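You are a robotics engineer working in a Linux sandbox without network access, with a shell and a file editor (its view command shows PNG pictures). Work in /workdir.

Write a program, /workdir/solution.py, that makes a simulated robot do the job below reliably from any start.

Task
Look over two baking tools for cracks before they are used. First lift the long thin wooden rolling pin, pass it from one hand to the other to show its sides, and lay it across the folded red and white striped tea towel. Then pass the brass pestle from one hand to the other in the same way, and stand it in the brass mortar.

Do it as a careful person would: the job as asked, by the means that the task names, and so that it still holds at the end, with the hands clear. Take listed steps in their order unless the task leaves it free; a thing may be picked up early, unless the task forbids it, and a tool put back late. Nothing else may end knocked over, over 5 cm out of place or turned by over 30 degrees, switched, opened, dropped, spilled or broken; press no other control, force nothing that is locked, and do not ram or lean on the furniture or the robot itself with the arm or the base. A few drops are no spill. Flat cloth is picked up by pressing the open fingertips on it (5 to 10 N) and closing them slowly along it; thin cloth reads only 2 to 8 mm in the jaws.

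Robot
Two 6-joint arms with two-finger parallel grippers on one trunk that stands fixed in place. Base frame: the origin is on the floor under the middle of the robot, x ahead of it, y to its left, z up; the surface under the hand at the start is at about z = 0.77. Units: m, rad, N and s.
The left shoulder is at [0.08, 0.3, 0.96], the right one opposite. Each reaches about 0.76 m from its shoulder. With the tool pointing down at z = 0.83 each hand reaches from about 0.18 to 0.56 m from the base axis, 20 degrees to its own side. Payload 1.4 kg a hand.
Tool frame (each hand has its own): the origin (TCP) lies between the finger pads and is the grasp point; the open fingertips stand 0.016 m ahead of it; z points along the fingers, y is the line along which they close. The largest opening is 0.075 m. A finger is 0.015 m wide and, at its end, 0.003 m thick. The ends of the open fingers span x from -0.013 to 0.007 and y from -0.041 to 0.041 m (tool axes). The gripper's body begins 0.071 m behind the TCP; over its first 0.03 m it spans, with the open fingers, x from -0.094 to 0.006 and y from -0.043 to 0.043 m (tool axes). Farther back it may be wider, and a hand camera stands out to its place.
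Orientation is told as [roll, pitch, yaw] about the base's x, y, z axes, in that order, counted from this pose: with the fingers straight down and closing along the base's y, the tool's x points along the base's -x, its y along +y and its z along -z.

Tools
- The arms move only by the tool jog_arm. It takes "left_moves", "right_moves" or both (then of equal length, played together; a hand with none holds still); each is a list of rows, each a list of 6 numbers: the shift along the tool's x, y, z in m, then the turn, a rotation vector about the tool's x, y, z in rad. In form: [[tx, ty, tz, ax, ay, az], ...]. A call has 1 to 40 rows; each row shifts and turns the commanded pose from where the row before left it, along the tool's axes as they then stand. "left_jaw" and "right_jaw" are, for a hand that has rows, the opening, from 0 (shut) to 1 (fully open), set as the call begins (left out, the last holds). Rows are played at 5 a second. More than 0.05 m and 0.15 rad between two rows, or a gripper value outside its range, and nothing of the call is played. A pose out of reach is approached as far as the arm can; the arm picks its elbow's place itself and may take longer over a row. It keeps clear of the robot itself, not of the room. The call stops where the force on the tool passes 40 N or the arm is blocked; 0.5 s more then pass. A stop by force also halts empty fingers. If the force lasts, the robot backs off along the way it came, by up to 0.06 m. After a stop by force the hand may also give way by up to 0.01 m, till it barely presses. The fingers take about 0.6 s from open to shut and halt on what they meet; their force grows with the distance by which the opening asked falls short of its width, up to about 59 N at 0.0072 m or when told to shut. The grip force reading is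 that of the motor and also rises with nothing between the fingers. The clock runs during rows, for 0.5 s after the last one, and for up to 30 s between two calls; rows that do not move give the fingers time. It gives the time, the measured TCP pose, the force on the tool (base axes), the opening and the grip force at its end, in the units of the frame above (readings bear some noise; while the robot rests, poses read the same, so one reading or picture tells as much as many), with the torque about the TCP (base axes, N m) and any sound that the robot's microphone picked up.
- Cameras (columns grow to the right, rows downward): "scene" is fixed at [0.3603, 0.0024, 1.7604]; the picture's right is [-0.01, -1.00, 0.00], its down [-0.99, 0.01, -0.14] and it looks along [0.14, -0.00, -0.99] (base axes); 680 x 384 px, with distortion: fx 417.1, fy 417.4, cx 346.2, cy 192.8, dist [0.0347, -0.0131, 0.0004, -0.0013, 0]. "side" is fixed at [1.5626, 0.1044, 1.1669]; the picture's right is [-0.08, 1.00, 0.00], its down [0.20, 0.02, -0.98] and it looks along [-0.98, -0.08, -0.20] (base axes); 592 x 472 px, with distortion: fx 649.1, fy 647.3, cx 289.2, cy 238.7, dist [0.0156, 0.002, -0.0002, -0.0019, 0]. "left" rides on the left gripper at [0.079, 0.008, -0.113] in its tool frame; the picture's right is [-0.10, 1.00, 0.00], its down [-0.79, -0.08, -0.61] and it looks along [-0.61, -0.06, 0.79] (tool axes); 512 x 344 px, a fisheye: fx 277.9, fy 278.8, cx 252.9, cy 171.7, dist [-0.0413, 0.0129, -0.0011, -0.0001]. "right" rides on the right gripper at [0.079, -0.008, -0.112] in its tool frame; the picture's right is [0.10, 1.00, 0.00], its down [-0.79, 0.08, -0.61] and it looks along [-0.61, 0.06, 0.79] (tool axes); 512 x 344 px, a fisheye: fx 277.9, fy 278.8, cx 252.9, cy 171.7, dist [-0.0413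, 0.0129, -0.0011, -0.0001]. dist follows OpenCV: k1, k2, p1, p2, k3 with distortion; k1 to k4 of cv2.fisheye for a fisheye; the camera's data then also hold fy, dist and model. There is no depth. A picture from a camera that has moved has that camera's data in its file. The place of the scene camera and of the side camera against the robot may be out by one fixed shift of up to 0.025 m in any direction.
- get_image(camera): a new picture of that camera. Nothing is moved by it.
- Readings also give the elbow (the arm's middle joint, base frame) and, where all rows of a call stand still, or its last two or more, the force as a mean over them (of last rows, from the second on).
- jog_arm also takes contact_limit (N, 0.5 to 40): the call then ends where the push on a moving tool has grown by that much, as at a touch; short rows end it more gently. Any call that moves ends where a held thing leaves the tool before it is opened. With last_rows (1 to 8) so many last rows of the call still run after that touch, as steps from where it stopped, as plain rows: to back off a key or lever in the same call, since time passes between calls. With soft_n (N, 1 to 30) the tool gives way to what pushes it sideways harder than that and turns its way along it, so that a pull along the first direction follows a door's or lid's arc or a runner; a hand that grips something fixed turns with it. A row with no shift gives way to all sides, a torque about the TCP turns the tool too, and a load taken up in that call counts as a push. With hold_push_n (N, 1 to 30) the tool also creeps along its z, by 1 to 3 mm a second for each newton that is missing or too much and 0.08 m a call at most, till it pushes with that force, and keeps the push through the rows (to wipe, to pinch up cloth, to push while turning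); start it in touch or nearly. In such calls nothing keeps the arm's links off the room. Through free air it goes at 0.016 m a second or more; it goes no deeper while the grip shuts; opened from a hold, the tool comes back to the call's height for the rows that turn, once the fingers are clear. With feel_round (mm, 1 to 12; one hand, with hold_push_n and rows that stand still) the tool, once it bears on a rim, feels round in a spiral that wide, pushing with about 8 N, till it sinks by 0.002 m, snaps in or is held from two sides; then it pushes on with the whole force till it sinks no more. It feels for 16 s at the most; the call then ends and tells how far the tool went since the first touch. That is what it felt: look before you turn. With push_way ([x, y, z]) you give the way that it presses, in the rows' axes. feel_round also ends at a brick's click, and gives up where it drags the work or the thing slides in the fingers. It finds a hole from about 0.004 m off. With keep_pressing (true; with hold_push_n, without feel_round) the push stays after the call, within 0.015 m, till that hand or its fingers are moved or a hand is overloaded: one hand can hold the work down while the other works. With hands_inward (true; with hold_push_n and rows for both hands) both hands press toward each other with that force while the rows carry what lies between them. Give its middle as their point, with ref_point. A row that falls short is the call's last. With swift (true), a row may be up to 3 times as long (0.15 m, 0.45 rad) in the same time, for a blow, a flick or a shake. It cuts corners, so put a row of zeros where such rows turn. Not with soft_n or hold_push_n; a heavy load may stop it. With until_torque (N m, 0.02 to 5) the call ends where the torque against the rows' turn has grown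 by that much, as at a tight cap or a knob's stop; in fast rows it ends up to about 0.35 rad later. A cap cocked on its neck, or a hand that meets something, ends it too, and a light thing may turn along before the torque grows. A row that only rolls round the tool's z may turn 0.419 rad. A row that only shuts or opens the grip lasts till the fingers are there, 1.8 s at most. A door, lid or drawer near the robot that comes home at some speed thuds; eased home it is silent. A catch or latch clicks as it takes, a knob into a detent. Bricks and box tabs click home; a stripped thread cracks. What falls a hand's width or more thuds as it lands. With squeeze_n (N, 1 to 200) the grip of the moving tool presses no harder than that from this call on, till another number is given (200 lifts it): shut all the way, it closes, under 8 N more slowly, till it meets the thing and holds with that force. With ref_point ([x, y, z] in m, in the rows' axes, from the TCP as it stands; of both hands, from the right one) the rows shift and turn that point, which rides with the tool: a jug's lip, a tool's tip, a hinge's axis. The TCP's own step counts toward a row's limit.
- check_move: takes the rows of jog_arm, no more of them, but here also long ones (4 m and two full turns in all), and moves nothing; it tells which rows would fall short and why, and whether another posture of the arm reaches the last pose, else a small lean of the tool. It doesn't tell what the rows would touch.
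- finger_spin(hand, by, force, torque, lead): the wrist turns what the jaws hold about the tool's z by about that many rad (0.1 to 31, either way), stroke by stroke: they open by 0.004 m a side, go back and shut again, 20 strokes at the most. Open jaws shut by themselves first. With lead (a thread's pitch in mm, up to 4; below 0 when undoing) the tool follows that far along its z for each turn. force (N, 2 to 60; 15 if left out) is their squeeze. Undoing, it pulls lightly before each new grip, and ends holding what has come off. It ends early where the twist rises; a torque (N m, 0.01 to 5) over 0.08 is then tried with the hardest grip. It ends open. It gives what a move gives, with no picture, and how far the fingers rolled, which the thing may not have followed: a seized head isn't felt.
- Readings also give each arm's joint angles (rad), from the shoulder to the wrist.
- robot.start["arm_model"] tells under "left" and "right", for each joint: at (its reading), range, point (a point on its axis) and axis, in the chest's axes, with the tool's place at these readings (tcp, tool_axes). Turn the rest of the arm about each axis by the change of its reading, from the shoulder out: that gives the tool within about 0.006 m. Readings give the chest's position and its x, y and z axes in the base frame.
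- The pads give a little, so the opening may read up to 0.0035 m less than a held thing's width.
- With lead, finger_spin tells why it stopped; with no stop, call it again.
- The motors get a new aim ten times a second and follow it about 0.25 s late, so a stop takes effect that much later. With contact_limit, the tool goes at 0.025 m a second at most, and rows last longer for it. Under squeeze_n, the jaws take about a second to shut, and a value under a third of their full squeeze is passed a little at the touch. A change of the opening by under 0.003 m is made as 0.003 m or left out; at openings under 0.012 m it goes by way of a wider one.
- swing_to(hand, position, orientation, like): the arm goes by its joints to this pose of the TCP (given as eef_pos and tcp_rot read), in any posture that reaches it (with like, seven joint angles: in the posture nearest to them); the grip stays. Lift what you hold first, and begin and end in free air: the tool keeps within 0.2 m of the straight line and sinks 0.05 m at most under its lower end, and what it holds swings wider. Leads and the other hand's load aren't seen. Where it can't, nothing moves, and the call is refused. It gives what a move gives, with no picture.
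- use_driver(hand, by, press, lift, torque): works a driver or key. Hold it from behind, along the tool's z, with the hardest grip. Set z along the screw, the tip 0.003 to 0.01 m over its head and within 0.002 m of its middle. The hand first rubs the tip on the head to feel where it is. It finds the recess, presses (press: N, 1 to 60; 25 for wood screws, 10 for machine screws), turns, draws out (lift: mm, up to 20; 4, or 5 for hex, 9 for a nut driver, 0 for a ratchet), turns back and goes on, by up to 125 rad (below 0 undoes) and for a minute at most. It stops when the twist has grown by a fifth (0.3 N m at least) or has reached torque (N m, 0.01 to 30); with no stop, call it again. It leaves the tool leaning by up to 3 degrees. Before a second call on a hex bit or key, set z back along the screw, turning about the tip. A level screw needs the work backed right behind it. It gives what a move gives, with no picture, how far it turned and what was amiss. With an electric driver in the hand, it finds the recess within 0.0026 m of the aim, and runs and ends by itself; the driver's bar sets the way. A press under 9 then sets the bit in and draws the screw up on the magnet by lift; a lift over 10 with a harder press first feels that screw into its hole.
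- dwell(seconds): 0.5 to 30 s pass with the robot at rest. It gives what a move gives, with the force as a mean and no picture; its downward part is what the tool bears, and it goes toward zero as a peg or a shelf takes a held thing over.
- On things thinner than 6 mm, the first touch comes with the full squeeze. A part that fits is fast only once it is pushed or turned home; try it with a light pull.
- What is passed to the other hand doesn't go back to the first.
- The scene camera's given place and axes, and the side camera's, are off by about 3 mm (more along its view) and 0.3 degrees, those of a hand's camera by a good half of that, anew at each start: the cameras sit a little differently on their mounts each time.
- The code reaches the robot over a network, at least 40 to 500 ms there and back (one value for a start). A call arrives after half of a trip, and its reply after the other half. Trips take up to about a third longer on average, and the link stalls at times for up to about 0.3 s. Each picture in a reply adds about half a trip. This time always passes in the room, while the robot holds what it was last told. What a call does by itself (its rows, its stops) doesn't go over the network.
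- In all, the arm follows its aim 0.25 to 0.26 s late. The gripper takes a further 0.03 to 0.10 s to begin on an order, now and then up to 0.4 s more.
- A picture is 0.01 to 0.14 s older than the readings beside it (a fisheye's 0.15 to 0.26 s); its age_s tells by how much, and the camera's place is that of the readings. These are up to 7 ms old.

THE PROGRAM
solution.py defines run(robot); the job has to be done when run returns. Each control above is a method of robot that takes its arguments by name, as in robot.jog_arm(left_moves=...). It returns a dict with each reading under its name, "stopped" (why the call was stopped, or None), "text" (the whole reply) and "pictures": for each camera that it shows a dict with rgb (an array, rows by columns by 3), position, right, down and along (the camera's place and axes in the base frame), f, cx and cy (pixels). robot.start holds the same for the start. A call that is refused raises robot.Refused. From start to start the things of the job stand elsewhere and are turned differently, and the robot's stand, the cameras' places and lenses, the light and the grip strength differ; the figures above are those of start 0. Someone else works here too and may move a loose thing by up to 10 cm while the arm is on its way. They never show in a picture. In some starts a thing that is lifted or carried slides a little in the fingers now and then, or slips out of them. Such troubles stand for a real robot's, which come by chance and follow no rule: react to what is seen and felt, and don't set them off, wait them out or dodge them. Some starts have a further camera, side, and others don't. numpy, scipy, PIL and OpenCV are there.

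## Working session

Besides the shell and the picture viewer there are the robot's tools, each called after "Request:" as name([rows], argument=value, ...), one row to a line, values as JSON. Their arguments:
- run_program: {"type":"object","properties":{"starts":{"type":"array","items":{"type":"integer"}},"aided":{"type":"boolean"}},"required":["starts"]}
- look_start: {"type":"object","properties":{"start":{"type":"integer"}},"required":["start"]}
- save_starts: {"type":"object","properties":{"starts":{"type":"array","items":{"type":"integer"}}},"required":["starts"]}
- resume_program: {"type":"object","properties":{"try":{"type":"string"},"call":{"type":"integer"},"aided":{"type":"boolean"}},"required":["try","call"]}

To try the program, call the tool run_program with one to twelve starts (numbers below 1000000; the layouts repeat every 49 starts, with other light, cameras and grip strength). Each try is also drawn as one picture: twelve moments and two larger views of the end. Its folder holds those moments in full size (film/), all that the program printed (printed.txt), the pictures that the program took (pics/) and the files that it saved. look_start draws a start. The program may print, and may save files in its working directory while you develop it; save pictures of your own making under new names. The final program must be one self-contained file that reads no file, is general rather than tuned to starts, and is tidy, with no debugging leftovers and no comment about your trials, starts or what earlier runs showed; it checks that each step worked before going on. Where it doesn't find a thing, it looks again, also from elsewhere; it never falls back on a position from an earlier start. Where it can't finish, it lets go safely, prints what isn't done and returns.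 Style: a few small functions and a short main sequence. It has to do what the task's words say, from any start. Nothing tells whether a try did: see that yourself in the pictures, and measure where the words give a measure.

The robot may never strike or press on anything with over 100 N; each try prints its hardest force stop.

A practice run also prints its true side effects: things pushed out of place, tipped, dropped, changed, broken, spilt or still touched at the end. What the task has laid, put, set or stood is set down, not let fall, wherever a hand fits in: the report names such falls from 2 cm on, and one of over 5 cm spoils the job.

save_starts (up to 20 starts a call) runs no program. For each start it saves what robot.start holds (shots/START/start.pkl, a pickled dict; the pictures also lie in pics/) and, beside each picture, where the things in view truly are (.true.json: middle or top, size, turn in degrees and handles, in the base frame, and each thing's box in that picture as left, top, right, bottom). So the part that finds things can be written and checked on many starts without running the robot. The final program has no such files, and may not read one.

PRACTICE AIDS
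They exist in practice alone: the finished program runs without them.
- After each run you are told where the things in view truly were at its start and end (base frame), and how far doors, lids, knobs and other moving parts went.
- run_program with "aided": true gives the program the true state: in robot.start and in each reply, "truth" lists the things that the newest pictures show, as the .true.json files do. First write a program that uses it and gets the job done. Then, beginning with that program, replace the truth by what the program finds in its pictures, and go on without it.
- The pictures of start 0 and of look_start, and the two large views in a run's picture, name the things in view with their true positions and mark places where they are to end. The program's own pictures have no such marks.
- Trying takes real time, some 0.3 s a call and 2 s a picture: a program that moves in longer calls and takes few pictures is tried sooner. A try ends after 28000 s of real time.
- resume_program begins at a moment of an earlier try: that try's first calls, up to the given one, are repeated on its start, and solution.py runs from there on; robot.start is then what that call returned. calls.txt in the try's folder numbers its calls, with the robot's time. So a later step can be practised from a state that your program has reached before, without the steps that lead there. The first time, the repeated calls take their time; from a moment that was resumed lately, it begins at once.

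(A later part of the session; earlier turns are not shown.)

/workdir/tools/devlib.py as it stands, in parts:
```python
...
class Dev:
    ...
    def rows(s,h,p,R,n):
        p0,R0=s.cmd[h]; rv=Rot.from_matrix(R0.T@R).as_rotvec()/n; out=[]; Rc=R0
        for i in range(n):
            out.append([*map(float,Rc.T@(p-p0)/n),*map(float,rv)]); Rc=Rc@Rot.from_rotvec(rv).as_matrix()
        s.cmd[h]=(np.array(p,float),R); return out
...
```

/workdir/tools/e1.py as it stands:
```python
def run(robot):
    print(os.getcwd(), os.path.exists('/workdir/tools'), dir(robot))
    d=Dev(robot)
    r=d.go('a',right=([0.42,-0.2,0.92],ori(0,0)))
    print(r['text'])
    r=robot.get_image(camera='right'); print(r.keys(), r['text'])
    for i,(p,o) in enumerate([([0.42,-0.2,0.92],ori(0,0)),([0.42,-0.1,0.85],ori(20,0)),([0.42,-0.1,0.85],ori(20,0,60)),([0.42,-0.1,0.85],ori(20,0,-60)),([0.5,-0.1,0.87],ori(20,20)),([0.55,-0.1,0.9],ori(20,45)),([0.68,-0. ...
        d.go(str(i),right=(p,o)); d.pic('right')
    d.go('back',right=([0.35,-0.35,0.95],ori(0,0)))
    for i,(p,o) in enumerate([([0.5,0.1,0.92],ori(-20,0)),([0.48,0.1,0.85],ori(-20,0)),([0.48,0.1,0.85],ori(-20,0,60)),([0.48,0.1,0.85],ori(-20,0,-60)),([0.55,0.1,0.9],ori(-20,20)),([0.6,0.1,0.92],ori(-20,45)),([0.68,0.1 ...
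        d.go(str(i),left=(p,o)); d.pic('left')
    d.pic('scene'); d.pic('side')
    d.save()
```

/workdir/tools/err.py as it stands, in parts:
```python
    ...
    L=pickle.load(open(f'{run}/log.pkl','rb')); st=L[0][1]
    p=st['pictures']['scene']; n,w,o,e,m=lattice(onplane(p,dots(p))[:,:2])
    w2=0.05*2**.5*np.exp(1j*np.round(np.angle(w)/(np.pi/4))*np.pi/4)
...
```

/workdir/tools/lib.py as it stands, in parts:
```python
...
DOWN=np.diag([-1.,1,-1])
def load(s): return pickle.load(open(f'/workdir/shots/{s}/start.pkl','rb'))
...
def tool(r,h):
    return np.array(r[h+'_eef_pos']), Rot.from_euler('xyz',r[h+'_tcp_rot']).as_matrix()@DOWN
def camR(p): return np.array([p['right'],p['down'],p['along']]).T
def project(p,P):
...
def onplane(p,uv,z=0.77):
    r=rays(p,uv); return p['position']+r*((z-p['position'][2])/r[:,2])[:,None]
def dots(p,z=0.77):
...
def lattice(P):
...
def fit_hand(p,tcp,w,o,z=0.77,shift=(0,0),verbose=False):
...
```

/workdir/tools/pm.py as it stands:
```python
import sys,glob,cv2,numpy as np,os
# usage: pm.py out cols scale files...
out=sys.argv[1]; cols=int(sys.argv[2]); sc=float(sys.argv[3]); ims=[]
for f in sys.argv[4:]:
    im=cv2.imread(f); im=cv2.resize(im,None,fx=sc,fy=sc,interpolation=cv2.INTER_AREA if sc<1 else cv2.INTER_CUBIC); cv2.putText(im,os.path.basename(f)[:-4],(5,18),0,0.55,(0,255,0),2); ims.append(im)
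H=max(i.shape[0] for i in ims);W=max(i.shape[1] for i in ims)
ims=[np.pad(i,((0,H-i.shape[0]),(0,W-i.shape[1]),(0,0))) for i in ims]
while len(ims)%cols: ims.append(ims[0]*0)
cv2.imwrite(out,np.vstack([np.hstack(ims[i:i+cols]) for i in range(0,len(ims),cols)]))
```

```bash
cd /workdir; cat > tools/kin.py <<'E'
import numpy as np
from scipy.spatial.transform import Rotation as Rot
SIDE={'left':1,'right':-1}
LIM=np.array([[-2.5,-1.535,0.035,-1.535,-1.535,-2.059],[2.5,2.059,3.054,1.535,1.535,2.059]])
def turn(axis,a):
    a=np.asarray(a,float); c,s=np.cos(a),np.sin(a); R=np.zeros(a.shape+(3,3)); i,j=(axis+1)%3,(axis+2)%3
    R[...,axis,axis]=1; R[...,i,i]=c; R[...,j,j]=c; R[...,j,i]=s; R[...,i,j]=-s; return R
def joints(r,h):
    q=np.array(r[h+'_joint angles']); s=-SIDE[h]
    return np.array([s*q[0],q[1],q[3],q[4],s*(q[5]-np.pi/2),s*q[6]])
def fk(h,u,all=False):
    u=np.asarray(u,float); R=turn(2,u[...,0]); p=np.array([0.06,0.3*SIDE[h],0.96])+R@[0.02,0,0]; P=[p]; Rs=[]
    for k,l in ((1,[0,0,0.264]),(2,[-0.06,0,0.245]),(3,[0,0,0.074])):
        R=R@turn(1,u[...,k]); p=p+R@l; P.append(p); Rs.append(R)
    R=R@turn(0,u[...,4]); Rs.append(R); R=R@turn(2,u[...,5]); p=p+R@[0.044,0,0.1664]
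    return (p,R,P,Rs) if all else (p,R)
def ik(h,p,R):
    w=p-R@[0.044,0,0.1664]-[0.06,0.3*SIDE[h],0.96]; yaw=np.arctan2(w[...,1],w[...,0]); L=turn(2,-yaw)@R
    b=np.arctan2(L[...,0,2],L[...,2,2])%(2*np.pi); u4=-np.arcsin(np.clip(L[...,1,2],-1,1)); u5=np.arctan2(L[...,1,0],L[...,1,1])
    x=np.hypot(w[...,0],w[...,1])-0.02-0.074*np.sin(b); z=w[...,2]-0.074*np.cos(b)
    a,f,bend=0.264,np.hypot(0.06,0.245),np.arctan2(0.06,0.245)
    with np.errstate(invalid='ignore'): e=np.arccos((x*x+z*z-a*a-f*f)/(2*a*f))
    u1=np.arctan2(x,z)-np.arctan2(f*np.sin(e),a+f*np.cos(e)); u2=e+bend
    return np.stack([yaw,u1,u2,b-u1-u2,u4,u5],-1)
def ok(u,m=0.05): return ((u>LIM[0]+m)&(u<LIM[1]-m)).all(-1)
E
cat > tools/dev2.py <<'E'
import sys; sys.path.insert(0,'/workdir/tools')
from lib import *
from kin import *
np.set_printoptions(precision=4,suppress=True,linewidth=200)
def ori(yaw,pitch,roll=0,side=0):
    return Rot.from_euler('ZYX',[yaw,-pitch,side],degrees=True).as_matrix()@DOWN@Rot.from_euler('z',roll,degrees=True).as_matrix()
class Dev:
    def __init__(s,robot):
        s.r=robot; s.last=robot.start; s.log=[('start',robot.start,None)]; s.verbose=True
    def play(s,paths,tag='',still=0,**kw):
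        for h,path in paths.items():
            p0,R0=tool(s.last,h); rows=[]
            for p,R in path:
                rows.append([*map(float,R0.T@(p-p0)),*map(float,Rot.from_matrix(R0.T@R).as_rotvec())]); p0,R0=p,R
            kw[h+'_moves']=rows+[[0.]*6]*still
        r=s.r.jog_arm(**kw); s.last=r
        for h,path in paths.items():
            p,R=tool(r,h)
            if s.verbose: print(f"{tag} t={r['time']:.1f} {h[0]} p={p} e={((p-path[-1][0])*1000).round(1)} er={np.degrees(Rot.from_matrix(R@path[-1][1].T).as_rotvec()).round(1)} F={r[h+'_force']} T={r[h+'_ft_torque']} gap={r[h+'_finger_gap']} g={r[h+'_gripper_force']} stop={r['stopped']}",[l for l in r['text'].split('\n') if not l.startswith(('time','left_','right_','chest')) and 'joints allow' not in l])
        s.log.append((tag,r,None)); return r
    def swing(s,h,p,R,tag='',**kw):
        u0=ik(h,*tool(s.last,h)); u1=ik(h,np.array(p),R)
        if not ok(u1): print('unreachable',tag,u1); return None
        for n in range(1,39):
            P,Rs=fk(h,u0+(u1-u0)*np.linspace(0,1,n+1)[:,None])
            if np.linalg.norm(np.diff(P,axis=0),axis=1).max()<0.035 and Rot.from_matrix(np.swapaxes(Rs[:-1],1,2)@Rs[1:]).magnitude().max()<0.13: break
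        return s.play({h:list(zip(P[1:],Rs[1:]))},tag,**kw)
    def line(s,h,p,R=None,tag='',step=0.02,**kw):
        p0,R0=tool(s.last,h); R=R0 if R is None else R; rv=Rot.from_matrix(R0.T@R).as_rotvec(); p=np.array(p)
        n=int(max(1,np.ceil(np.linalg.norm(p-p0)/step),np.ceil(np.linalg.norm(rv)/0.1)))
        return s.play({h:[(p0+(p-p0)*t,R0@Rot.from_rotvec(rv*t).as_matrix()) for t in np.arange(1,n+1)/n]},tag,**kw)
    def jaw(s,h,v,tag='jaw',**kw): return s.play({h:[tool(s.last,h)]},tag,**{h+'_jaw':v},**kw)
    def pic(s,c,tag=''):
        r=s.r.get_image(camera=c); s.log.append(('pic '+tag,r,dict(s.last))); return r['pictures'][c]
    def save(s): pickle.dump(s.log,open('log.pkl','wb'))
E
python3 - <<'E'
import sys; sys.path.insert(0,'tools')
from dev2 import *
L=pickle.load(open('runs/004_start0/log.pkl','rb'))
for t,r,c in L[1::6]:
    if 'time' in r:
        for h in SIDE:
            p,R=tool(r,h); u=joints(r,h); p2,R2=fk(h,u); print((p-p2)*1000,np.degrees(Rot.from_matrix(R@R2.T).magnitude()).round(2),ik(h,p,R)-u)
E
cat > solution.py <<'E'
import sys; sys.path.insert(0,'/workdir/tools')
from dev2 import *
def run(robot):
    d=Dev(robot); rng=np.random.default_rng(1)
    print(robot.check_move(right_moves=[[0,0,-0.05,0,0,0]]))
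    for h in ('right','left'):
        k=0
        while k<16:
            p=np.array([rng.uniform(.33,.68),SIDE[h]*rng.uniform(-0.08,0.25),rng.uniform(.92,1.0)])
            az=np.degrees(np.arctan2(p[1]-0.3*SIDE[h],p[0]-.06))
            R=ori(az,rng.uniform(-10,50),rng.uniform(-100,100),rng.uniform(-30,30))
            u=ik(h,p,R)
            if not ok(u,0.15) or (R@[-.61,0,.79])[2]>-0.15 or (p+R@[.079,0,-.113])[2]<0.92: continue
            k+=1
            d.swing(h,p,R,str(k),still=3); d.pic(h); d.pic('scene'); d.pic('side')
        d.swing(h,[0.3,0.45*SIDE[h],0.98],ori(30*SIDE[h],10),'park')
    d.save()
E
```

```text
[ 0.3962 -0.1063  0.5564] 0.14 [-0.0006 -0.0014 -0.0007 -0.0004 -0.0008 -0.0006]
[0.261  0.3429 0.0987] 0.09 [ 0.0002  0.0001 -0.0007 -0.0007 -0.001   0.0002]
[-0.2734  0.5912 -0.2703] 0.21 [ 0.0007  0.0017 -0.0014  0.0027 -0.0009 -0.0013]
[-0.2067  0.1166 -0.2726] 0.09 [0.0003 0.0007 0.0004 0.0004 0.0001 0.0003]
[-0.1077  0.1207 -0.1716] 0.07 [0.0005 0.0001 0.0002 0.0003 0.0012 0.0007]
[0.3578 0.1034 0.1972] 0.08 [ 0.0005 -0.0001 -0.0009 -0.0004  0.0001  0.0005]
```

Request:
run_program(starts=[17,35], aided=true)

```text
start 17: the program ran to its end; ended at 194 s after 131 calls; force stops 0; side effects: none; picture: runs/005_start17/film.png
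truly, at the start (base frame, m): thin rolling pin middle [0.479, -0.111, 0.781], turned 83.0 degrees; folded tea towel middle [0.64, -0.261, 0.778], turned 83.0 degrees; brass pestle middle [0.55, 0.14, 0.784], turned 90.0 degrees; brass mortar middle [0.656, 0.021, 0.808], turned -176.0 degrees; tea glass middle [0.69, 0.35, 0.813], turned 90.0 degrees; tea glass middle [0.67, 0.44, 0.813], turned 90.0 degrees; garlic clove middle [0.748, 0.211, 0.777], turned -150.0 degrees; tea saucer middle [0.67, 0.56, 0.778], turned 124.0 degrees; garlic clove middle [0.748, 0.176, 0.777], turned -170.0 degrees; garlic clove middle [0.749, 0.142, 0.777], turned 170.0 degrees; sponge middle [0.68, -0.6, 0.786]
truly, at the end (base frame, m): thin rolling pin middle [0.479, -0.111, 0.781], turned 83.0 degrees; folded tea towel middle [0.64, -0.261, 0.778], turned 83.0 degrees; brass pestle middle [0.55, 0.14, 0.784], turned 90.0 degrees; brass mortar middle [0.656, 0.021, 0.808], turned -176.0 degrees; tea glass middle [0.67, 0.44, 0.813], turned 90.0 degrees; tea saucer middle [0.67, 0.56, 0.778], turned 124.0 degrees; tea glass middle [0.69, 0.35, 0.813], turned 90.0 degrees

1 t=100.7 l p=[0.3566 0.2378 0.9643] e=[0.3 0.1 1.1] er=[-0.3  0.4  0.1] F=[3.2, -0.6, 2.7] T=[0.0, 0.05, 0.0] gap=0.075 g=0.0 stop=None []
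2 t=105.8 l p=[ 0.3421 -0.0167  0.9699] e=[ 0.2  1.7 -4.1] er=[-0.  -0.1 -0.2] F=[-1.9, 4.0, -1.8] T=[-0.04, 0.0, -0.06] gap=0.075 g=0.1 stop=None []
3 t=110.6 l p=[0.383  0.0863 0.9322] e=[-1.  -2.1  0.7] er=[0.6 0.  0.3] F=[3.5, -0.9, 0.8] T=[0.03, 0.05, 0.06] gap=0.075 g=0.1 stop=None []
4 t=116.0 l p=[ 0.3453 -0.0225  0.9385] e=[-0.8 -0.2  3.2] er=[-1.2 -0.4  0.1] F=[-1.5, 3.3, -0.8] T=[-0.07, 0.02, -0.02] gap=0.075 g=0.1 stop=None []
5 t=122.2 l p=[0.663  0.1854 0.9779] e=[-1.   2.5  4.2] er=[1.1 0.1 0.1] F=[-8.3, 0.3, -1.7] T=[0.03, 0.05, 0.04] gap=0.075 g=0.0 stop=None []
6 t=128.9 l p=[0.3732 0.0385 0.9214] e=[ 1.9 -0.4 -6.1] er=[-0.2  0.3 -0.5] F=[4.0, -1.5, 0.3] T=[-0.02, 0.02, -0.03] gap=0.075 g=0.0 stop=None []
7 t=134.3 l p=[ 0.4302 -0.0464  0.9858] e=[-0.7  1.4  6.5] er=[ 0.  -0.7  0.7] F=[-6.2, 3.7, -2.7] T=[-0.01, -0.01, -0.03] gap=0.075 g=0.1 stop=None []
8 t=141.6 l p=[0.4826 0.1399 0.9245] e=[ 2.3 -6.2 -8. ] er=[-0.2  0.8 -1. ] F=[5.4, -1.0, 0.8] T=[-0.03, 0.05, -0.11] gap=0.075 g=0.1 stop=None []
9 t=147.4 l p=[0.408  0.0595 0.9592] e=[2.2 2.7 2.1] er=[0.4 0.3 1. ] F=[4.2, -0.3, 0.0] T=[0.05, 0.03, 0.08] gap=0.075 g=0.2 stop=None []
10 t=153.3 l p=[ 0.6149 -0.0613  0.9376] e=[-4.3 -1.7 10.2] er=[-0.7 -0.8 -0.5] F=[-1.8, 1.5, 1.3] T=[0.0, 0.04, -0.02] gap=0.075 g=0.1 stop=None []
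11 t=158.7 l p=[0.3789 0.0439 0.9417] e=[ 2.6 -3.7 -5.4] er=[ 0.8  0.3 -0.3] F=[4.5, -2.6, 1.1] T=[0.08, 0.04, -0.02] gap=0.075 g=0.0 stop=None []
12 t=164.5 l p=[0.548  0.1278 0.9269] e=[-3.1  4.4  4.3] er=[-0.8 -0.4  0.4] F=[-3.3, 4.0, -0.7] T=[-0.08, -0.06, 0.04] gap=0.075 g=0.1 stop=None []
13 t=172.2 l p=[0.5595 0.2299 0.9393] e=[ 3.5 -2.6 -8.7] er=[ 0.8  0.7 -0.6] F=[3.8, 1.0, -0.1] T=[0.06, -0.06, 0.04] gap=0.075 g=0.0 stop=None []
14 t=178.2 l p=[0.4267 0.1024 0.9658] e=[-0.3  0.8  1.2] er=[-0.3  0.6  0.9] F=[-0.9, 0.7, -2.0] T=[-0.03, -0.04, 0.0] gap=0.075 g=0.0 stop=None []
15 t=183.1 l p=[0.5428 0.0048 0.9609] e=[-4.3  2.3  9. ] er=[ 0.  -0.4 -0.1] F=[-4.5, 3.9, -1.2] T=[-0.03, 0.02, 0.01] gap=0.075 g=0.0 stop=None []
16 t=187.5 l p=[ 0.4025 -0.0002  0.9476] e=[  3.6  -0.6 -11.9] er=[ 0.6 -0.  -0.6] F=[1.7, -0.8, -1.7] T=[0.05, -0.01, 0.0] gap=0.075 g=0.0 stop=None []
park t=193.8 l p=[0.301  0.4493 0.9801] e=[ 1.  -0.7  0.1] er=[-0.4 -0.6  0.3] F=[4.8, 0.7, 2.2] T=[0.05, 0.02, 0.08] gap=0.075 g=0.1 stop=None []

start 35: the program ran to its end; ended at 152 s after 131 calls; force stops 0; side effects: none; picture: runs/005_start35/film.png
truly, at the start (base frame, m): thin rolling pin middle [0.458, 0.0, 0.781], turned 90.0 degrees; folded tea towel middle [0.631, -0.274, 0.778], turned -118.0 degrees; brass pestle middle [0.551, 0.14, 0.784], turned 90.0 degrees; brass mortar middle [0.756, 0.004, 0.808], turned 160.0 degrees; tea glass middle [0.69, 0.35, 0.813], turned 90.0 degrees; tea glass middle [0.67, 0.44, 0.813], turned 90.0 degrees; garlic clove middle [0.748, 0.211, 0.777], turned -150.0 degrees; garlic clove middle [0.748, 0.176, 0.777], turned -170.0 degrees; tea saucer middle [0.67, 0.56, 0.778], turned 124.0 degrees; garlic clove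 middle [0.749, 0.142, 0.777], turned 170.0 degrees; sponge middle [0.68, -0.6, 0.786]
truly, at the end (base frame, m): thin rolling pin middle [0.458, 0.0, 0.781], turned 90.0 degrees; folded tea towel middle [0.631, -0.274, 0.778], turned -118.0 degrees; brass pestle middle [0.551, 0.14, 0.784], turned 90.0 degrees; brass mortar middle [0.756, 0.004, 0.808], turned 160.0 degrees; tea glass middle [0.69, 0.35, 0.813], turned 90.0 degrees
.3558 0.2377 0.9622] e=[-0.5 -0.  -1. ] er=[-0.5  0.5  0.1] F=[2.2, 0.2, 1.2] T=[-0.03, 0.09, 0.02] gap=0.0752 g=0.0 stop=None []
2 t=83.4 l p=[ 0.3399 -0.0166  0.9726] e=[-2.   1.8 -1.4] er=[-0.1 -0.6 -0.4] F=[-1.2, 4.1, -2.2] T=[-0.06, 0.01, -0.04] gap=0.0752 g=0.0 stop=None []
3 t=86.9 l p=[0.386  0.0883 0.9303] e=[ 2.  -0.1 -1.2] er=[0.8 0.6 0.5] F=[3.5, -1.4, 0.2] T=[0.06, 0.05, 0.04] gap=0.0752 g=0.0 stop=None []
4 t=91.0 l p=[ 0.3421 -0.0219  0.9389] e=[-4.   0.4  3.6] er=[-0.8 -0.2 -0.2] F=[-1.9, 9.0, -1.7] T=[-0.14, 0.02, -0.07] gap=0.0752 g=0.1 stop=None []
5 t=95.9 l p=[0.6656 0.1812 0.9806] e=[ 1.6 -1.7  6.9] er=[ 0.7 -0.5  0.4] F=[-8.5, 1.3, -1.8] T=[0.01, -0.03, 0.03] gap=0.0752 g=0.0 stop=None []
6 t=101.4 l p=[0.3716 0.0422 0.9206] e=[ 0.3  3.3 -6.9] er=[-0.1  1.  -0.7] F=[3.9, -1.1, 0.4] T=[0.0, 0.05, 0.0] gap=0.0752 g=0.0 stop=None []
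7 t=105.5 l p=[ 0.4318 -0.0477  0.9865] e=[0.9 0.1 7.2] er=[-0.3 -1.4  0.6] F=[-7.7, 3.8, -3.5] T=[0.02, -0.06, 0.02] gap=0.0752 g=0.2 stop=None []
8 t=111.5 l p=[0.4782 0.1425 0.9263] e=[-2.1 -3.6 -6.2] er=[ 0.1  1.1 -1. ] F=[3.1, 0.1, -0.6] T=[-0.04, 0.02, -0.01] gap=0.0752 g=0.0 stop=None []
9 t=116.0 l p=[0.4093 0.0593 0.9565] e=[ 3.5  2.5 -0.6] er=[0.6 0.3 1.1] F=[4.9, -0.2, 0.6] T=[0.03, 0.09, 0.03] gap=0.0752 g=0.1 stop=None []
10 t=120.7 l p=[ 0.6182 -0.0608  0.9424] e=[-1.  -1.2 15. ] er=[-1.4 -1.5 -0.3] F=[-6.5, 5.3, -1.3] T=[-0.04, -0.03, -0.02] gap=0.0752 g=0.0 stop=None []
11 t=124.8 l p=[0.3739 0.0464 0.9413] e=[-2.4 -1.2 -5.8] er=[ 1.5  1.1 -0.4] F=[3.6, -1.1, 1.3] T=[0.09, 0.06, 0.0] gap=0.0752 g=0.1 stop=None []
12 t=129.3 l p=[0.5515 0.1252 0.929 ] e=[0.4 1.8 6.4] er=[-1.7 -0.9  0.5] F=[-4.8, 4.2, 0.1] T=[-0.08, -0.06, -0.04] gap=0.0752 g=0.2 stop=None []
13 t=135.8 l p=[0.5593 0.2309 0.9411] e=[ 3.3 -1.6 -6.9] er=[ 1.5  0.9 -0.7] F=[3.4, 0.4, 1.0] T=[0.06, 0.01, -0.04] gap=0.0752 g=0.1 stop=None []
14 t=140.5 l p=[0.426  0.1019 0.9649] e=[-1.   0.3  0.3] er=[-0.5  0.2  0.6] F=[2.4, -0.9, -0.2] T=[-0.01, 0.03, 0.02] gap=0.0752 g=0.0 stop=None []
15 t=144.2 l p=[0.5462 0.0051 0.963 ] e=[-0.9  2.6 11.1] er=[-0.3 -0.5 -0.1] F=[-6.4, 4.0, -2.2] T=[-0.03, 0.02, -0.02] gap=0.0752 g=0.0 stop=None []
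16 t=147.3 l p=[ 0.403  -0.0005  0.9476] e=[  4.1  -0.9 -11.9] er=[ 0.8  0.1 -0.2] F=[3.2, -3.4, -0.1] T=[-0.02, -0.05, 0.03] gap=0.0752 g=0.0 stop=None []
park t=152.4 l p=[0.2983 0.449  0.9841] e=[-1.7 -1.   4.1] er=[-0.1 -0.3 -0.1] F=[4.9, 1.2, 1.9] T=[0.05, 0.03, 0.0] gap=0.0752 g=0.0 stop=None []
```

```bash
cd /workdir; head -c 600 runs/005_start17/printed.txt; echo; cat > tools/err2.py <<'E'
import sys; sys.path.insert(0,'tools')
from dev2 import *
np.set_printoptions(precision=1,suppress=True,linewidth=200)
def camtool(p,last,h):
    tcp,R=tool(last,h); return R.T@(p['position']-tcp), R.T@camR(p)
def collect(run):
    L=pickle.load(open(f'{run}/log.pkl','rb')); st=L[0][1]
    p=st['pictures']['scene']; n,w,o,e,m=lattice(onplane(p,dots(p))[:,:2])
    w2=0.05*2**.5*np.exp(1j*np.round(np.angle(w)/(np.pi/4))*np.pi/4)
    out=[]
    for t,r,last in L:
        if not t.startswith('pic'): continue
        h,p=list(r['pictures'].items())[0]
        if h not in SIDE: continue
        c,Rc=camtool(st['pictures'][h],st,h); R=camR(p)@Rc.T; tcp=p['position']-R@c
        b=fit_hand(p,tcp,w2,o)
        if b is None or b[2]>0.6: continue
        x=b[1].copy(); z=(x[0]+1j*x[1]); z-=np.round(z/w2)*w2; x[:2]=z.real,z.imag
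        out.append((h,ik(h,tcp,R),tcp+x[:3],Rot.from_rotvec(x[3:]).as_matrix()@R,t,last))
    return out
def grav(h,u):
    p,R,P,Rs=fk(h,u,True); ms=[(1.4,(P[0]+P[1])/2,1),(1.0,(P[1]+P[2])/2,2),(0.45,P[2]+Rs[2]@[0,0,.05],3),(0.4,P[3],4),(0.7,P[3]+R@[0,0,.07],5)]
    ax=[np.array([0,0,1.]),Rs[0][:,1],Rs[0][:,1],Rs[0][:,1],Rs[2][:,0],R[:,2]]; at=[P[0],P[0],P[1],P[2],P[3],P[3]]
    return np.array([sum(np.cross(c-at[j],[0,0,-9.81*m])@ax[j] for m,c,k in ms if k>=j) for j in range(6)])
if __name__=='__main__':
  for run in sys.argv[1:]:
    D=collect(run); pickle.dump(D,open(run+'/cal.pkl','wb'))
    def res(x,flex):
        r=[]
        for h,u,p,R,t,_ in D:
            du=x[:6] if h=='left' else x[6:12]
            p2,R2=fk(h,u+du+(x[14:20]*grav(h,u) if flex else 0)); r.append(np.r_[(p-[*x[12:14],0]-p2)*1000,np.degrees(Rot.from_matrix(R@R2.T).as_rotvec())*4])
        return np.r_[np.ravel(r),x/np.r_[[.1]*12,.05,.05,[.02]*6]]
    for flex in(0,1):
        x=least_squares(res,np.zeros(20),args=(flex,),loss='soft_l1').x; r=res(x,flex)[:-20].reshape(-1,6)/[1,1,1,4,4,4]
        print(run,len(D),'flex',flex,np.degrees(x[:6]),np.degrees(x[6:12]),x[12:14]*1000,np.degrees(x[14:]).round(2).tolist(),'rms',np.sqrt((r**2).mean(0)).round(2).tolist(),'max',abs(r).max(0))
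    for d,rr in zip(D,r): print(d[0][0],d[1],rr,grav(d[0],d[1]))
E
python3 tools/err2.py runs/005_start17; python3 tools/err2.py runs/005_start35 | head -2
```

```text
{'stopped': None, 'text': 'every row is in reach', 'every row is in reach': '', 'truth': [{'name': 'thin rolling pin', 'centre': [0.479, -0.111, 0.781], 'size': [0.42, 0.022, 0.022], 'yaw': 83.0, 'tilt': 0, 'foot_top_z': [0.77, 0.792]}, {'name': 'folded tea towel', 'centre': [0.64, -0.261, 0.778], 'size': [0.158, 0.164, 0.017], 'yaw': 83.0, 'tilt': 0, 'foot_top_z': [0.77, 0.787]}, {'name': 'brass pestle', 'centre': [0.55, 0.14, 0.784], 'size': [0.032, 0.032, 0.162], 'yaw': 90.0, 'tilt': 91, 'foot_top_z': [0.764, 0.804]}, {'name': 'brass mortar', 'centre': [0.656, 0.021, 0.808], 'size': [0.1, 0
runs/005_start17 32 flex 0 [ 0.2 -1.   1.4 -2.   1.4  0.9] [-1.   2.5 -3.2  3.9 -0.3 -2. ] [-13.9  13.5] [0.0, 0.0, 0.0, 0.0, 0.0, 0.0] rms [2.04, 2.37, 3.65, 0.24, 0.52, 0.17] max [ 6.5  7.1 14.   0.9  2.6  0.4]
runs/005_start17 32 flex 1 [ 0.1 -1.6 -0.7 -2.2  1.4  0.8] [-0.9  2.1 -5.6  3.8 -0.3 -1.9] [-12.8  13.4] [0.0, 0.02, 0.45, 0.16, 0.89, 0.0] rms [1.98, 2.25, 3.39, 0.23, 0.44, 0.16] max [ 6.5  6.5 12.3  0.7  2.3  0.4]
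r [ 0.3  0.2  2.   0.1  0.2 -0.6] [-0.8  2.3 -3.1  0.4  0.1  0.1] [ 0.   7.6  5.7  1.1 -0.1 -0. ]
r [ 0.5  0.3  1.7  0.9  0.2 -1.1] [-0.  -2.4 -0.4 -0.1  0.1 -0.1] [ 0.   7.9  5.5  0.4 -0.1 -0. ]
r [ 0.5  1.   0.6  1.  -0.5  0.2] [ 1.3  0.5  4.5 -0.1  0.1 -0. ] [ 0.  12.6  5.7  0.8  0.2 -0. ]
r [ 0.3 -0.2  2.2  0.6 -0.4 -1.1] [-0.7  0.5 -6.7  0.   0.4  0.3] [ 0.   4.1  5.9  0.8  0.1 -0. ]
r [ 0.7  0.2  1.7  0.4 -0.   1.2] [ 2.6 -2.3  0.9  0.1  0.1 -0.1] [ 0.   7.9  6.   1.   0.  -0. ]
r [0.8 0.5 1.3 0.7 0.2 1.2] [ 3.2 -0.5  3.   0.1 -0.1 -0. ] [ 0.  10.2  5.9  0.8 -0.1 -0. ]
r [ 0.6 -0.2  2.2  0.3  0.1 -1.1] [ 0.8 -3.1 -5.6  0.1  0.3  0.4] [ 0.   4.7  6.   1.1 -0.   0. ]
r [ 0.5 -0.1  2.1  0.5  0.1  0.5] [-0.6  1.  -4.3  0.  -0.2  0.2] [ 0.   5.1  5.8  0.8 -0.  -0. ]
r [ 0.8  0.7  1.1  1.2 -0.1 -0.6] [ 3.1 -5.5  3.2 -0.5  0.1 -0.1] [ 0.  10.5  5.3  0.2  0.  -0. ]
r [0.4 0.4 1.6 0.6 0.4 0.2] [ 0.7  4.5 -0.6  0.2 -0.2  0.3] [ 0.   9.2  5.7  0.8 -0.2 -0. ]
r [ 0.4  1.1  0.5  0.8 -0.2 -1.3] [ -6.5   0.7 -12.3  -0.7   2.3   0.2] [ 0.  13.3  6.   1.   0.1  0. ]
r [0.1 0.3 1.5 1.2 0.1 0.5] [ 1.1  6.5 -1.6 -0.1 -0.1  0.2] [ 0.   7.6  5.3  0.3 -0.1 -0. ]
r [0.5 0.4 1.6 0.8 0.2 1.6] [ 2.8  1.1  1.1 -0.2 -0.2  0.1] [ 0.   8.7  5.5  0.5 -0.1  0. ]
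r [ 0.6  0.7  1.4  0.3  0.3 -1.6] [ 2.  -1.5  3.1  0.1  0.   0. ] [ 0.  11.   5.8  1.  -0.1 -0. ]
r [ 0.4  0.5  1.5  0.9  0.1 -0.4] [-0.5  2.6  0.5 -0.1  0.   0.2] [ 0.   9.3  5.4  0.4 -0.   0. ]
r [ 0.6  0.5  1.2  1.2 -0.1  0.9] [ 2.4 -0.8  1.9 -0.4 -0.3 -0.1] [0.  9.7 5.4 0.3 0.1 0. ]
l [-0.3 -0.3  2.2  0.6 -0.2  0. ] [-0.5  0.1  6.3 -0.1 -0.2  0. ] [ 0.   3.6  5.9  0.9  0.1 -0. ]
l [-0.9  0.3  1.6  0.9 -0.5 -1.3] [-2.6 -2.7 -0.6  0.4  0.   0.1] [0.  7.9 5.6 0.5 0.2 0. ]
l [-0.3  0.2  1.9  0.5  0.5 -0.5] [-0.3 -1.2  0.8 -0.  -0.1 -0.1] [ 0.   7.2  5.4  0.6 -0.2  0. ]
l [-1.   0.5  1.4  0.9 -0.5 -0.4] [-1.9 -2.4 -1.5  0.3 -0.   0.2] [0.  9.4 5.5 0.5 0.2 0. ]
l [-0.1  0.8  0.9  0.8  0.5  1.6] [-1.8  1.7  0.5 -0.3 -0.1 -0.1] [ 0.  12.1  5.9  0.9 -0.2  0. ]
l [-0.5  0.3  1.8  0.7  0.3 -0.6] [ 0.3 -0.  -0.1  0.1  0.   0.1] [ 0.   8.1  5.4  0.6 -0.1 -0. ]
l [-0.6  0.7  0.9  1.1  0.5  0.5] [ 0.  -0.1 -2.  -0.  -0.1  0.2] [ 0.  11.   5.6  0.6 -0.2 -0. ]
l [-0.1  0.7  1.3  1.1  0.5 -1.4] [-3.4 -0.  -0.5 -0.3  0.1 -0.1] [ 0.  10.2  5.1  0.1 -0.2  0. ]
l [-0.3  0.3  1.8  0.4  0.7 -0.4] [ 1.4  0.4  0.6 -0.  -0.2  0.2] [ 0.   7.8  5.7  0.8 -0.2 -0. ]
l [-0.6  1.   0.7  0.6  0.2  0.9] [-0.5  2.4 -1.4  0.1 -0.2  0.1] [ 0.  13.4  6.2  1.1 -0.1  0. ]
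l [-0.4  0.2  1.9  0.4  0.6 -0.1] [ 0.1 -2.2  1.3  0.  -0.3 -0.1] [ 0.   7.2  5.6  0.8 -0.2  0. ]
l [-0.6  0.6  1.4  0.5 -0.6  0.8] [ 0.1  0.3 -0.   0.   0.1  0.1] [ 0.  10.7  5.7  0.8  0.2 -0. ]
l [ 0.1  0.5  1.5  0.6  0.5 -1.3] [-2.   0.6 -0.1 -0.1 -0.1 -0.1] [ 0.  10.   5.6  0.7 -0.2  0. ]
l [-0.5  0.4  1.4  1.  -0.1 -0.3] [-1.2  0.2  0.5 -0.   0.   0.1] [0.  8.9 5.6 0.5 0.  0. ]
l [-0.6  0.6  1.3  0.4 -0.1  0.5] [ 0.3 -0.1  0.6  0.  -0.2 -0. ] [ 0.  10.8  6.1  1.1  0.  -0. ]
l [-0.7  0.5  1.3  1.  -0.  -0.1] [-0.4 -0.6 -1.5  0.2 -0.1  0.1] [ 0.  10.   5.6  0.5  0.   0. ]
runs/005_start35 32 flex 0 [-0.1  0.6  0.3  3.2 -1.6  2.5] [ 1.  -0.9  1.7  0.4  1.  -0.9] [13.7 20.9] [0.0, 0.0, 0.0, 0.0, 0.0, 0.0] rms [1.54, 2.26, 2.14, 0.27, 0.25, 0.18] max [3.8 6.6 5.9 0.6 0.5 0.4]
runs/005_start35 32 flex 1 [-0.1 -0.1  3.4  2.9 -1.6  2.5] [ 1.  -1.7  4.8  0.1  1.  -0.9] [14.6 20.8] [0.0, 0.06, -0.51, 0.45, 0.01, 0.0] rms [1.49, 2.22, 1.96, 0.26, 0.22, 0.18] max [3.7 6.2 4.1 0.6 0.7 0.4]
```

```bash
cd /workdir; cat > tools/err3.py <<'E'
import sys; sys.path.insert(0,'tools')
from err2 import *
def fkx(h,u,x):
    # x: 6 offsets, 3 base shift, 2 base tilt, 3 link lengths, 3 tool shift, 2 tool rot
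    u=u+x[:6]; R=turn(0,x[9])@turn(1,x[10])@turn(2,u[0]); p=np.array([0.06,0.3*SIDE[h],0.96])+x[6:9]+R@[0.02,0,0]
    for k,l in ((1,[0,0,0.264+x[11]]),(2,[-0.06,0,0.245+x[12]]),(3,[0,0,0.074+x[13]])):
        R=R@turn(1,u[k]); p=p+R@l
    R=R@turn(0,u[4])@turn(2,u[5]); return p+R@([0.044,0,0.1664]+x[14:17]),R@turn(0,x[17])@turn(1,x[18])
for run in sys.argv[1:]:
    D=pickle.load(open(run+'/cal.pkl','rb'))
    for h in SIDE:
        E=[d for d in D if d[0]==h]
        raw=np.array([(d[2]-fk(h,d[1])[0])*1000 for d in E]); print(run,h,'raw mean',raw.mean(0),'std',raw.std(0))
        for name,idx in [('off+xy',[0,1,2,3,4,5,6,7]),('off+xyz',range(9)),('+tool',[*range(9),14,15,16]),('+links',[*range(9),11,12,13]),('all',range(19))]:
            idx=list(idx)
            def res(y):
                x=np.zeros(19); x[idx]=y; r=[]
                for _,u,p,R,t,_ in E:
                    p2,R2=fkx(h,u,x); r.append(np.r_[(p-p2)*1000,np.degrees(Rot.from_matrix(R@R2.T).as_rotvec())*4])
                return np.r_[np.ravel(r),y/0.05]
            y=least_squares(res,np.zeros(len(idx)),loss='soft_l1').x; r=res(y)[:-len(idx)].reshape(-1,6)/[1,1,1,4,4,4]
            x=np.zeros(19); x[idx]=y
            print('  ',name,'med',np.median(abs(r),0).round(2).tolist(),np.degrees(x[:6]),x[6:9]*1000,np.degrees(x[9:11]),x[11:14]*1000,x[14:17]*1000,np.degrees(x[17:]))
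E
python3 tools/err3.py runs/005_start17 runs/005_start35
```

```text
runs/005_start17 left raw mean [-14.7  11.2   3. ] std [1.5 1.4 1.9]
   off+xy med [0.53, 0.61, 0.65, 0.13, 0.1, 0.1] [ 0.6 -0.1  0.1 -1.5  1.5  1.2] [-19.5  12.5   0. ] [0. 0.] [0. 0. 0.] [0. 0. 0.] [0. 0.]
   off+xyz med [0.49, 0.65, 0.67, 0.13, 0.1, 0.1] [ 0.6 -0.   0.2 -1.7  1.5  1.2] [-19.6  12.5   0.7] [0. 0.] [0. 0. 0.] [0. 0. 0.] [0. 0.]
   +tool med [0.39, 0.56, 0.48, 0.13, 0.11, 0.1] [ 0.5  0.3 -0.4 -1.3  1.5  1.2] [-19.9  12.4  -0.1] [0. 0.] [0. 0. 0.] [ 1.2  1.  -0.6] [0. 0.]
   +links med [0.5, 0.61, 0.56, 0.13, 0.08, 0.1] [ 0.6  0.1  0.1 -1.8  1.5  1.2] [-18.2  11.8   0.1] [0. 0.] [ 0.2 -2.4 -0.1] [0. 0. 0.] [0. 0.]
   all med [0.47, 0.28, 0.21, 0.12, 0.1, 0.07] [ 0.5  0.6 -0.7 -1.3  1.7  1.1] [-18.5  11.6  -2.6] [ 0.2 -0.2] [ 0.2 -1.9 -1.9] [ 0.8  1.6 -0.8] [ 0.  -0.1]
runs/005_start17 right raw mean [-11.1   6.2  -7.4] std [3.5 3.2 6.5]
   off+xy med [0.83, 1.79, 0.89, 0.1, 0.14, 0.13] [-0.4  0.3 -0.1  3.2 -0.1 -1.5] [-1.9 14.4  0. ] [0. 0.] [0. 0. 0.] [0. 0. 0.] [0. 0.]
   off+xyz med [1.0, 1.76, 0.86, 0.1, 0.14, 0.12] [-0.4  0.2 -0.6  3.8 -0.1 -1.5] [-2.3 14.6 -2.6] [0. 0.] [0. 0. 0.] [0. 0. 0.] [0. 0.]
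   +tool med [0.43, 0.68, 0.39, 0.11, 0.13, 0.15] [-0.4  0.4 -1.7  4.6 -0.1 -1.6] [-0.4 14.3 -9.8] [0. 0.] [0. 0. 0.] [ 1.1  2.2 -4.6] [0. 0.]
   +links med [0.86, 1.37, 0.73, 0.08, 0.14, 0.11] [-0.5  0.4 -1.9  4.9 -0.1 -1.6] [  1.6  17.7 -14.9] [0. 0.] [-0.9 -2.3 -8.6] [0. 0. 0.] [0. 0.]
   all med [0.29, 0.41, 0.37, 0.14, 0.14, 0.12] [-0.4  0.7 -1.7  4.7  0.1 -1.6] [  3.7  16.9 -11.8] [ 0.2 -0.2] [-0.7 -4.2 -2.3] [ 1.1  2.4 -3.9] [-0.2 -0.2]
runs/005_start35 left raw mean [  5.3  29.9 -10.8] std [3.8 6.2 3.9]
   off+xy med [0.94, 0.87, 0.88, 0.16, 0.11, 0.08] [-0.5 -0.6  2.   2.7 -1.7  2.2] [20.1 20.2  0. ] [0. 0.] [0. 0. 0.] [0. 0. 0.] [0. 0.]
   off+xyz med [0.72, 0.93, 0.83, 0.16, 0.11, 0.08] [-0.4 -0.9  1.2  3.8 -1.7  2.3] [20.5 19.8 -5.2] [0. 0.] [0. 0. 0.] [0. 0. 0.] [0. 0.]
   +tool med [0.43, 0.59, 0.36, 0.18, 0.12, 0.06] [-0.5 -0.1 -0.1  4.4 -1.6  2.2] [17.3 19.4 -5.2] [0. 0.] [0. 0. 0.] [1.3 3.1 0.6] [0. 0.]
   +links med [0.67, 1.16, 1.01, 0.15, 0.1, 0.08] [-0.4 -0.6  1.5  3.3 -1.7  2.3] [21.7 18.8 -0.4] [0. 0.] [-1.5 -2.8  1.9] [0. 0. 0.] [0. 0.]
   all med [0.49, 0.35, 0.32, 0.13, 0.1, 0.1] [-0.4  0.8 -0.4  4.4 -1.5  2.1] [18.7 18.5 -7.4] [-0.  -0.6] [-1.2 -1.5 -3.3] [0.9 3.7 0.4] [ 0.1 -0.1]
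runs/005_start35 right raw mean [ 3.5 20.6 -3.2] std [1.8 1.7 2. ]
   off+xy med [0.99, 1.22, 0.52, 0.22, 0.16, 0.15] [ 0.1  0.4 -0.1  0.9  0.6 -1.6] [ 5.2 23.   0. ] [0. 0.] [0. 0. 0.] [0. 0. 0.] [0. 0.]
   off+xyz med [1.02, 1.2, 0.54, 0.22, 0.16, 0.15] [ 0.1  0.3 -0.2  0.9  0.6 -1.7] [ 5.2 23.1 -0.3] [0. 0.] [0. 0. 0.] [0. 0. 0.] [0. 0.]
   +tool med [0.37, 0.97, 0.34, 0.21, 0.16, 0.17] [ 0.1  0.3 -0.3  1.   0.6 -1.7] [ 4.9 24.2 -1.9] [0. 0.] [0. 0. 0.] [-0.2 -1.6 -1. ] [0. 0.]
   +links med [0.86, 0.74, 0.53, 0.22, 0.16, 0.15] [ 0.1  0.2 -0.1  1.   0.6 -1.7] [ 8.5 24.9 -2.6] [0. 0.] [ 0.5 -3.5 -0.1] [0. 0. 0.] [0. 0.]
   all med [0.32, 0.72, 0.51, 0.07, 0.1, 0.13] [ 0.1  1.1 -0.1  1.1  0.3 -1.5] [ 8.1 25.1 -3.4] [ 0.1 -1. ] [ 0.3 -2.5 -0.5] [-0.1 -1.4 -0.9] [-0.1 -0.2]
```

```bash
cd /workdir; cat > tools/carve.py <<'E'
import sys; sys.path.insert(0,'tools')
from err2 import *
res=0.003
xs=np.arange(-0.15,0.12,res); ys=np.arange(-0.11,0.11,res); zs=np.arange(-0.22,0.04,res)
V=np.stack(np.meshgrid(xs,ys,zs,indexing='ij'),-1).reshape(-1,3)
for hand in ['right']:
  miss=np.zeros(len(V)); cnt=0
  for run in ['runs/005_start17','runs/005_start35']:
    D=pickle.load(open(run+'/cal.pkl','rb')); L=pickle.load(open(f'{run}/log.pkl','rb'))
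    for h,u,p,R,t,last in D:
        if h!=hand: continue
        for t2,r,l2 in L:
            if t2.startswith('pic') and l2['time']==last['time']:
                c,pic=list(r['pictures'].items())[0]
                if c not in('scene',): continue
                im=pic['rgb'].astype(float); dark=((im.max(2)<135)&(im[...,0]<im[...,2]*1.25+8))|(im[...,2]>im[...,0]*1.03)
                dark=cv2.morphologyEx(dark.astype(np.uint8),cv2.MORPH_CLOSE,np.ones((3,3)))
                uv=np.round(project(pic,p+V@R.T)).astype(int); ins=(uv>=0).all(1)&(uv[:,0]<im.shape[1])&(uv[:,1]<im.shape[0])
                uv=uv[ins]; cloth=(im.min(2)>120)&(dark==0)|((im[...,0]>im[...,2]*1.3)&(im[...,0]>70))
                arm=(im.min(2)>170)&(im[...,2]>=im[...,0]*0.985)
                miss[ins]+=(cloth&~arm)[uv[:,1],uv[:,0]]; cnt+=1
  occ=(miss<=3).reshape(len(xs),len(ys),len(zs)); np.save('view/occ.npy',occ); print(cnt,occ.sum())
import matplotlib; matplotlib.use('Agg'); import matplotlib.pyplot as plt
f,a=plt.subplots(2,4,figsize=(18,9)); a=a.ravel()
a[0].imshow(occ.sum(1).T,extent=[xs[0],xs[-1],zs[-1],zs[0]]); a[0].set_title('x-z')
a[1].imshow(occ.sum(0).T,extent=[ys[0],ys[-1],zs[-1],zs[0]]); a[1].set_title('y-z')
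for k,z in enumerate([-0.02,-0.04,-0.058,-0.076,-0.1,-0.13]):
    a[k+2].imshow(occ[:,:,np.argmin(abs(zs-z))].T,extent=[xs[0],xs[-1],ys[-1],ys[0]]); a[k+2].set_title(f'z={z}')
for b in a: b.grid(alpha=.3)
plt.tight_layout(); plt.savefig('view/a.png',dpi=90)
E
python3 tools/carve.py
```

```text
32 48932Traceback (most recent call last):
  File "/workdir/tools/carve.py", line 23, in <module>
    import matplotlib; matplotlib.use('Agg'); import matplotlib.pyplot as plt
    ^^^^^^^^^^^^^^^^^
ModuleNotFoundError: No module named 'matplotlib'
```

```bash
cd /workdir; python3 - <<'E'
import numpy as np,cv2
res=0.003
xs=np.arange(-0.15,0.12,res); ys=np.arange(-0.11,0.11,res); zs=np.arange(-0.22,0.04,res)
occ=np.load('view/occ.npy')
def pan(a,u,v,t):
    a=(a/max(a.max(),1)*200+55*(a>0)).astype(np.uint8).T; im=cv2.cvtColor(cv2.resize(a,None,fx=5,fy=5,interpolation=cv2.INTER_NEAREST),cv2.COLOR_GRAY2BGR)
    for g in np.arange(-0.2,0.13,0.02):
        i=int((g-u[0])/res*5+2); j=int((g-v[0])/res*5+2); c=(0,0,255) if abs(g)<1e-6 else (0,90,0)
        cv2.line(im,(i,0),(i,999),c,1); cv2.line(im,(0,j),(999,j),c,1)
    cv2.putText(im,t,(5,18),0,.6,(0,255,255),2); return np.pad(im,((0,440-im.shape[0]),(0,455-im.shape[1]),(0,0)))
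P=[pan(occ.sum(1),xs,zs,'x-z'),pan(occ.sum(0),ys,zs,'y-z')]+[pan(occ[:,:,np.argmin(abs(zs-z))].astype(int),xs,ys,f'z={z}') for z in [-0.01,-0.03,-0.05,-0.076,-0.1,-0.13]]
cv2.imwrite('view/a.png',np.vstack([np.hstack(P[:4]),np.hstack(P[4:])]))
E
python3 tools/pm.py view/b.png 4 0.8 $(ls runs/005_start35/pics/*_side.png | sed -n 2,9p)
```

```text
(no output)
```

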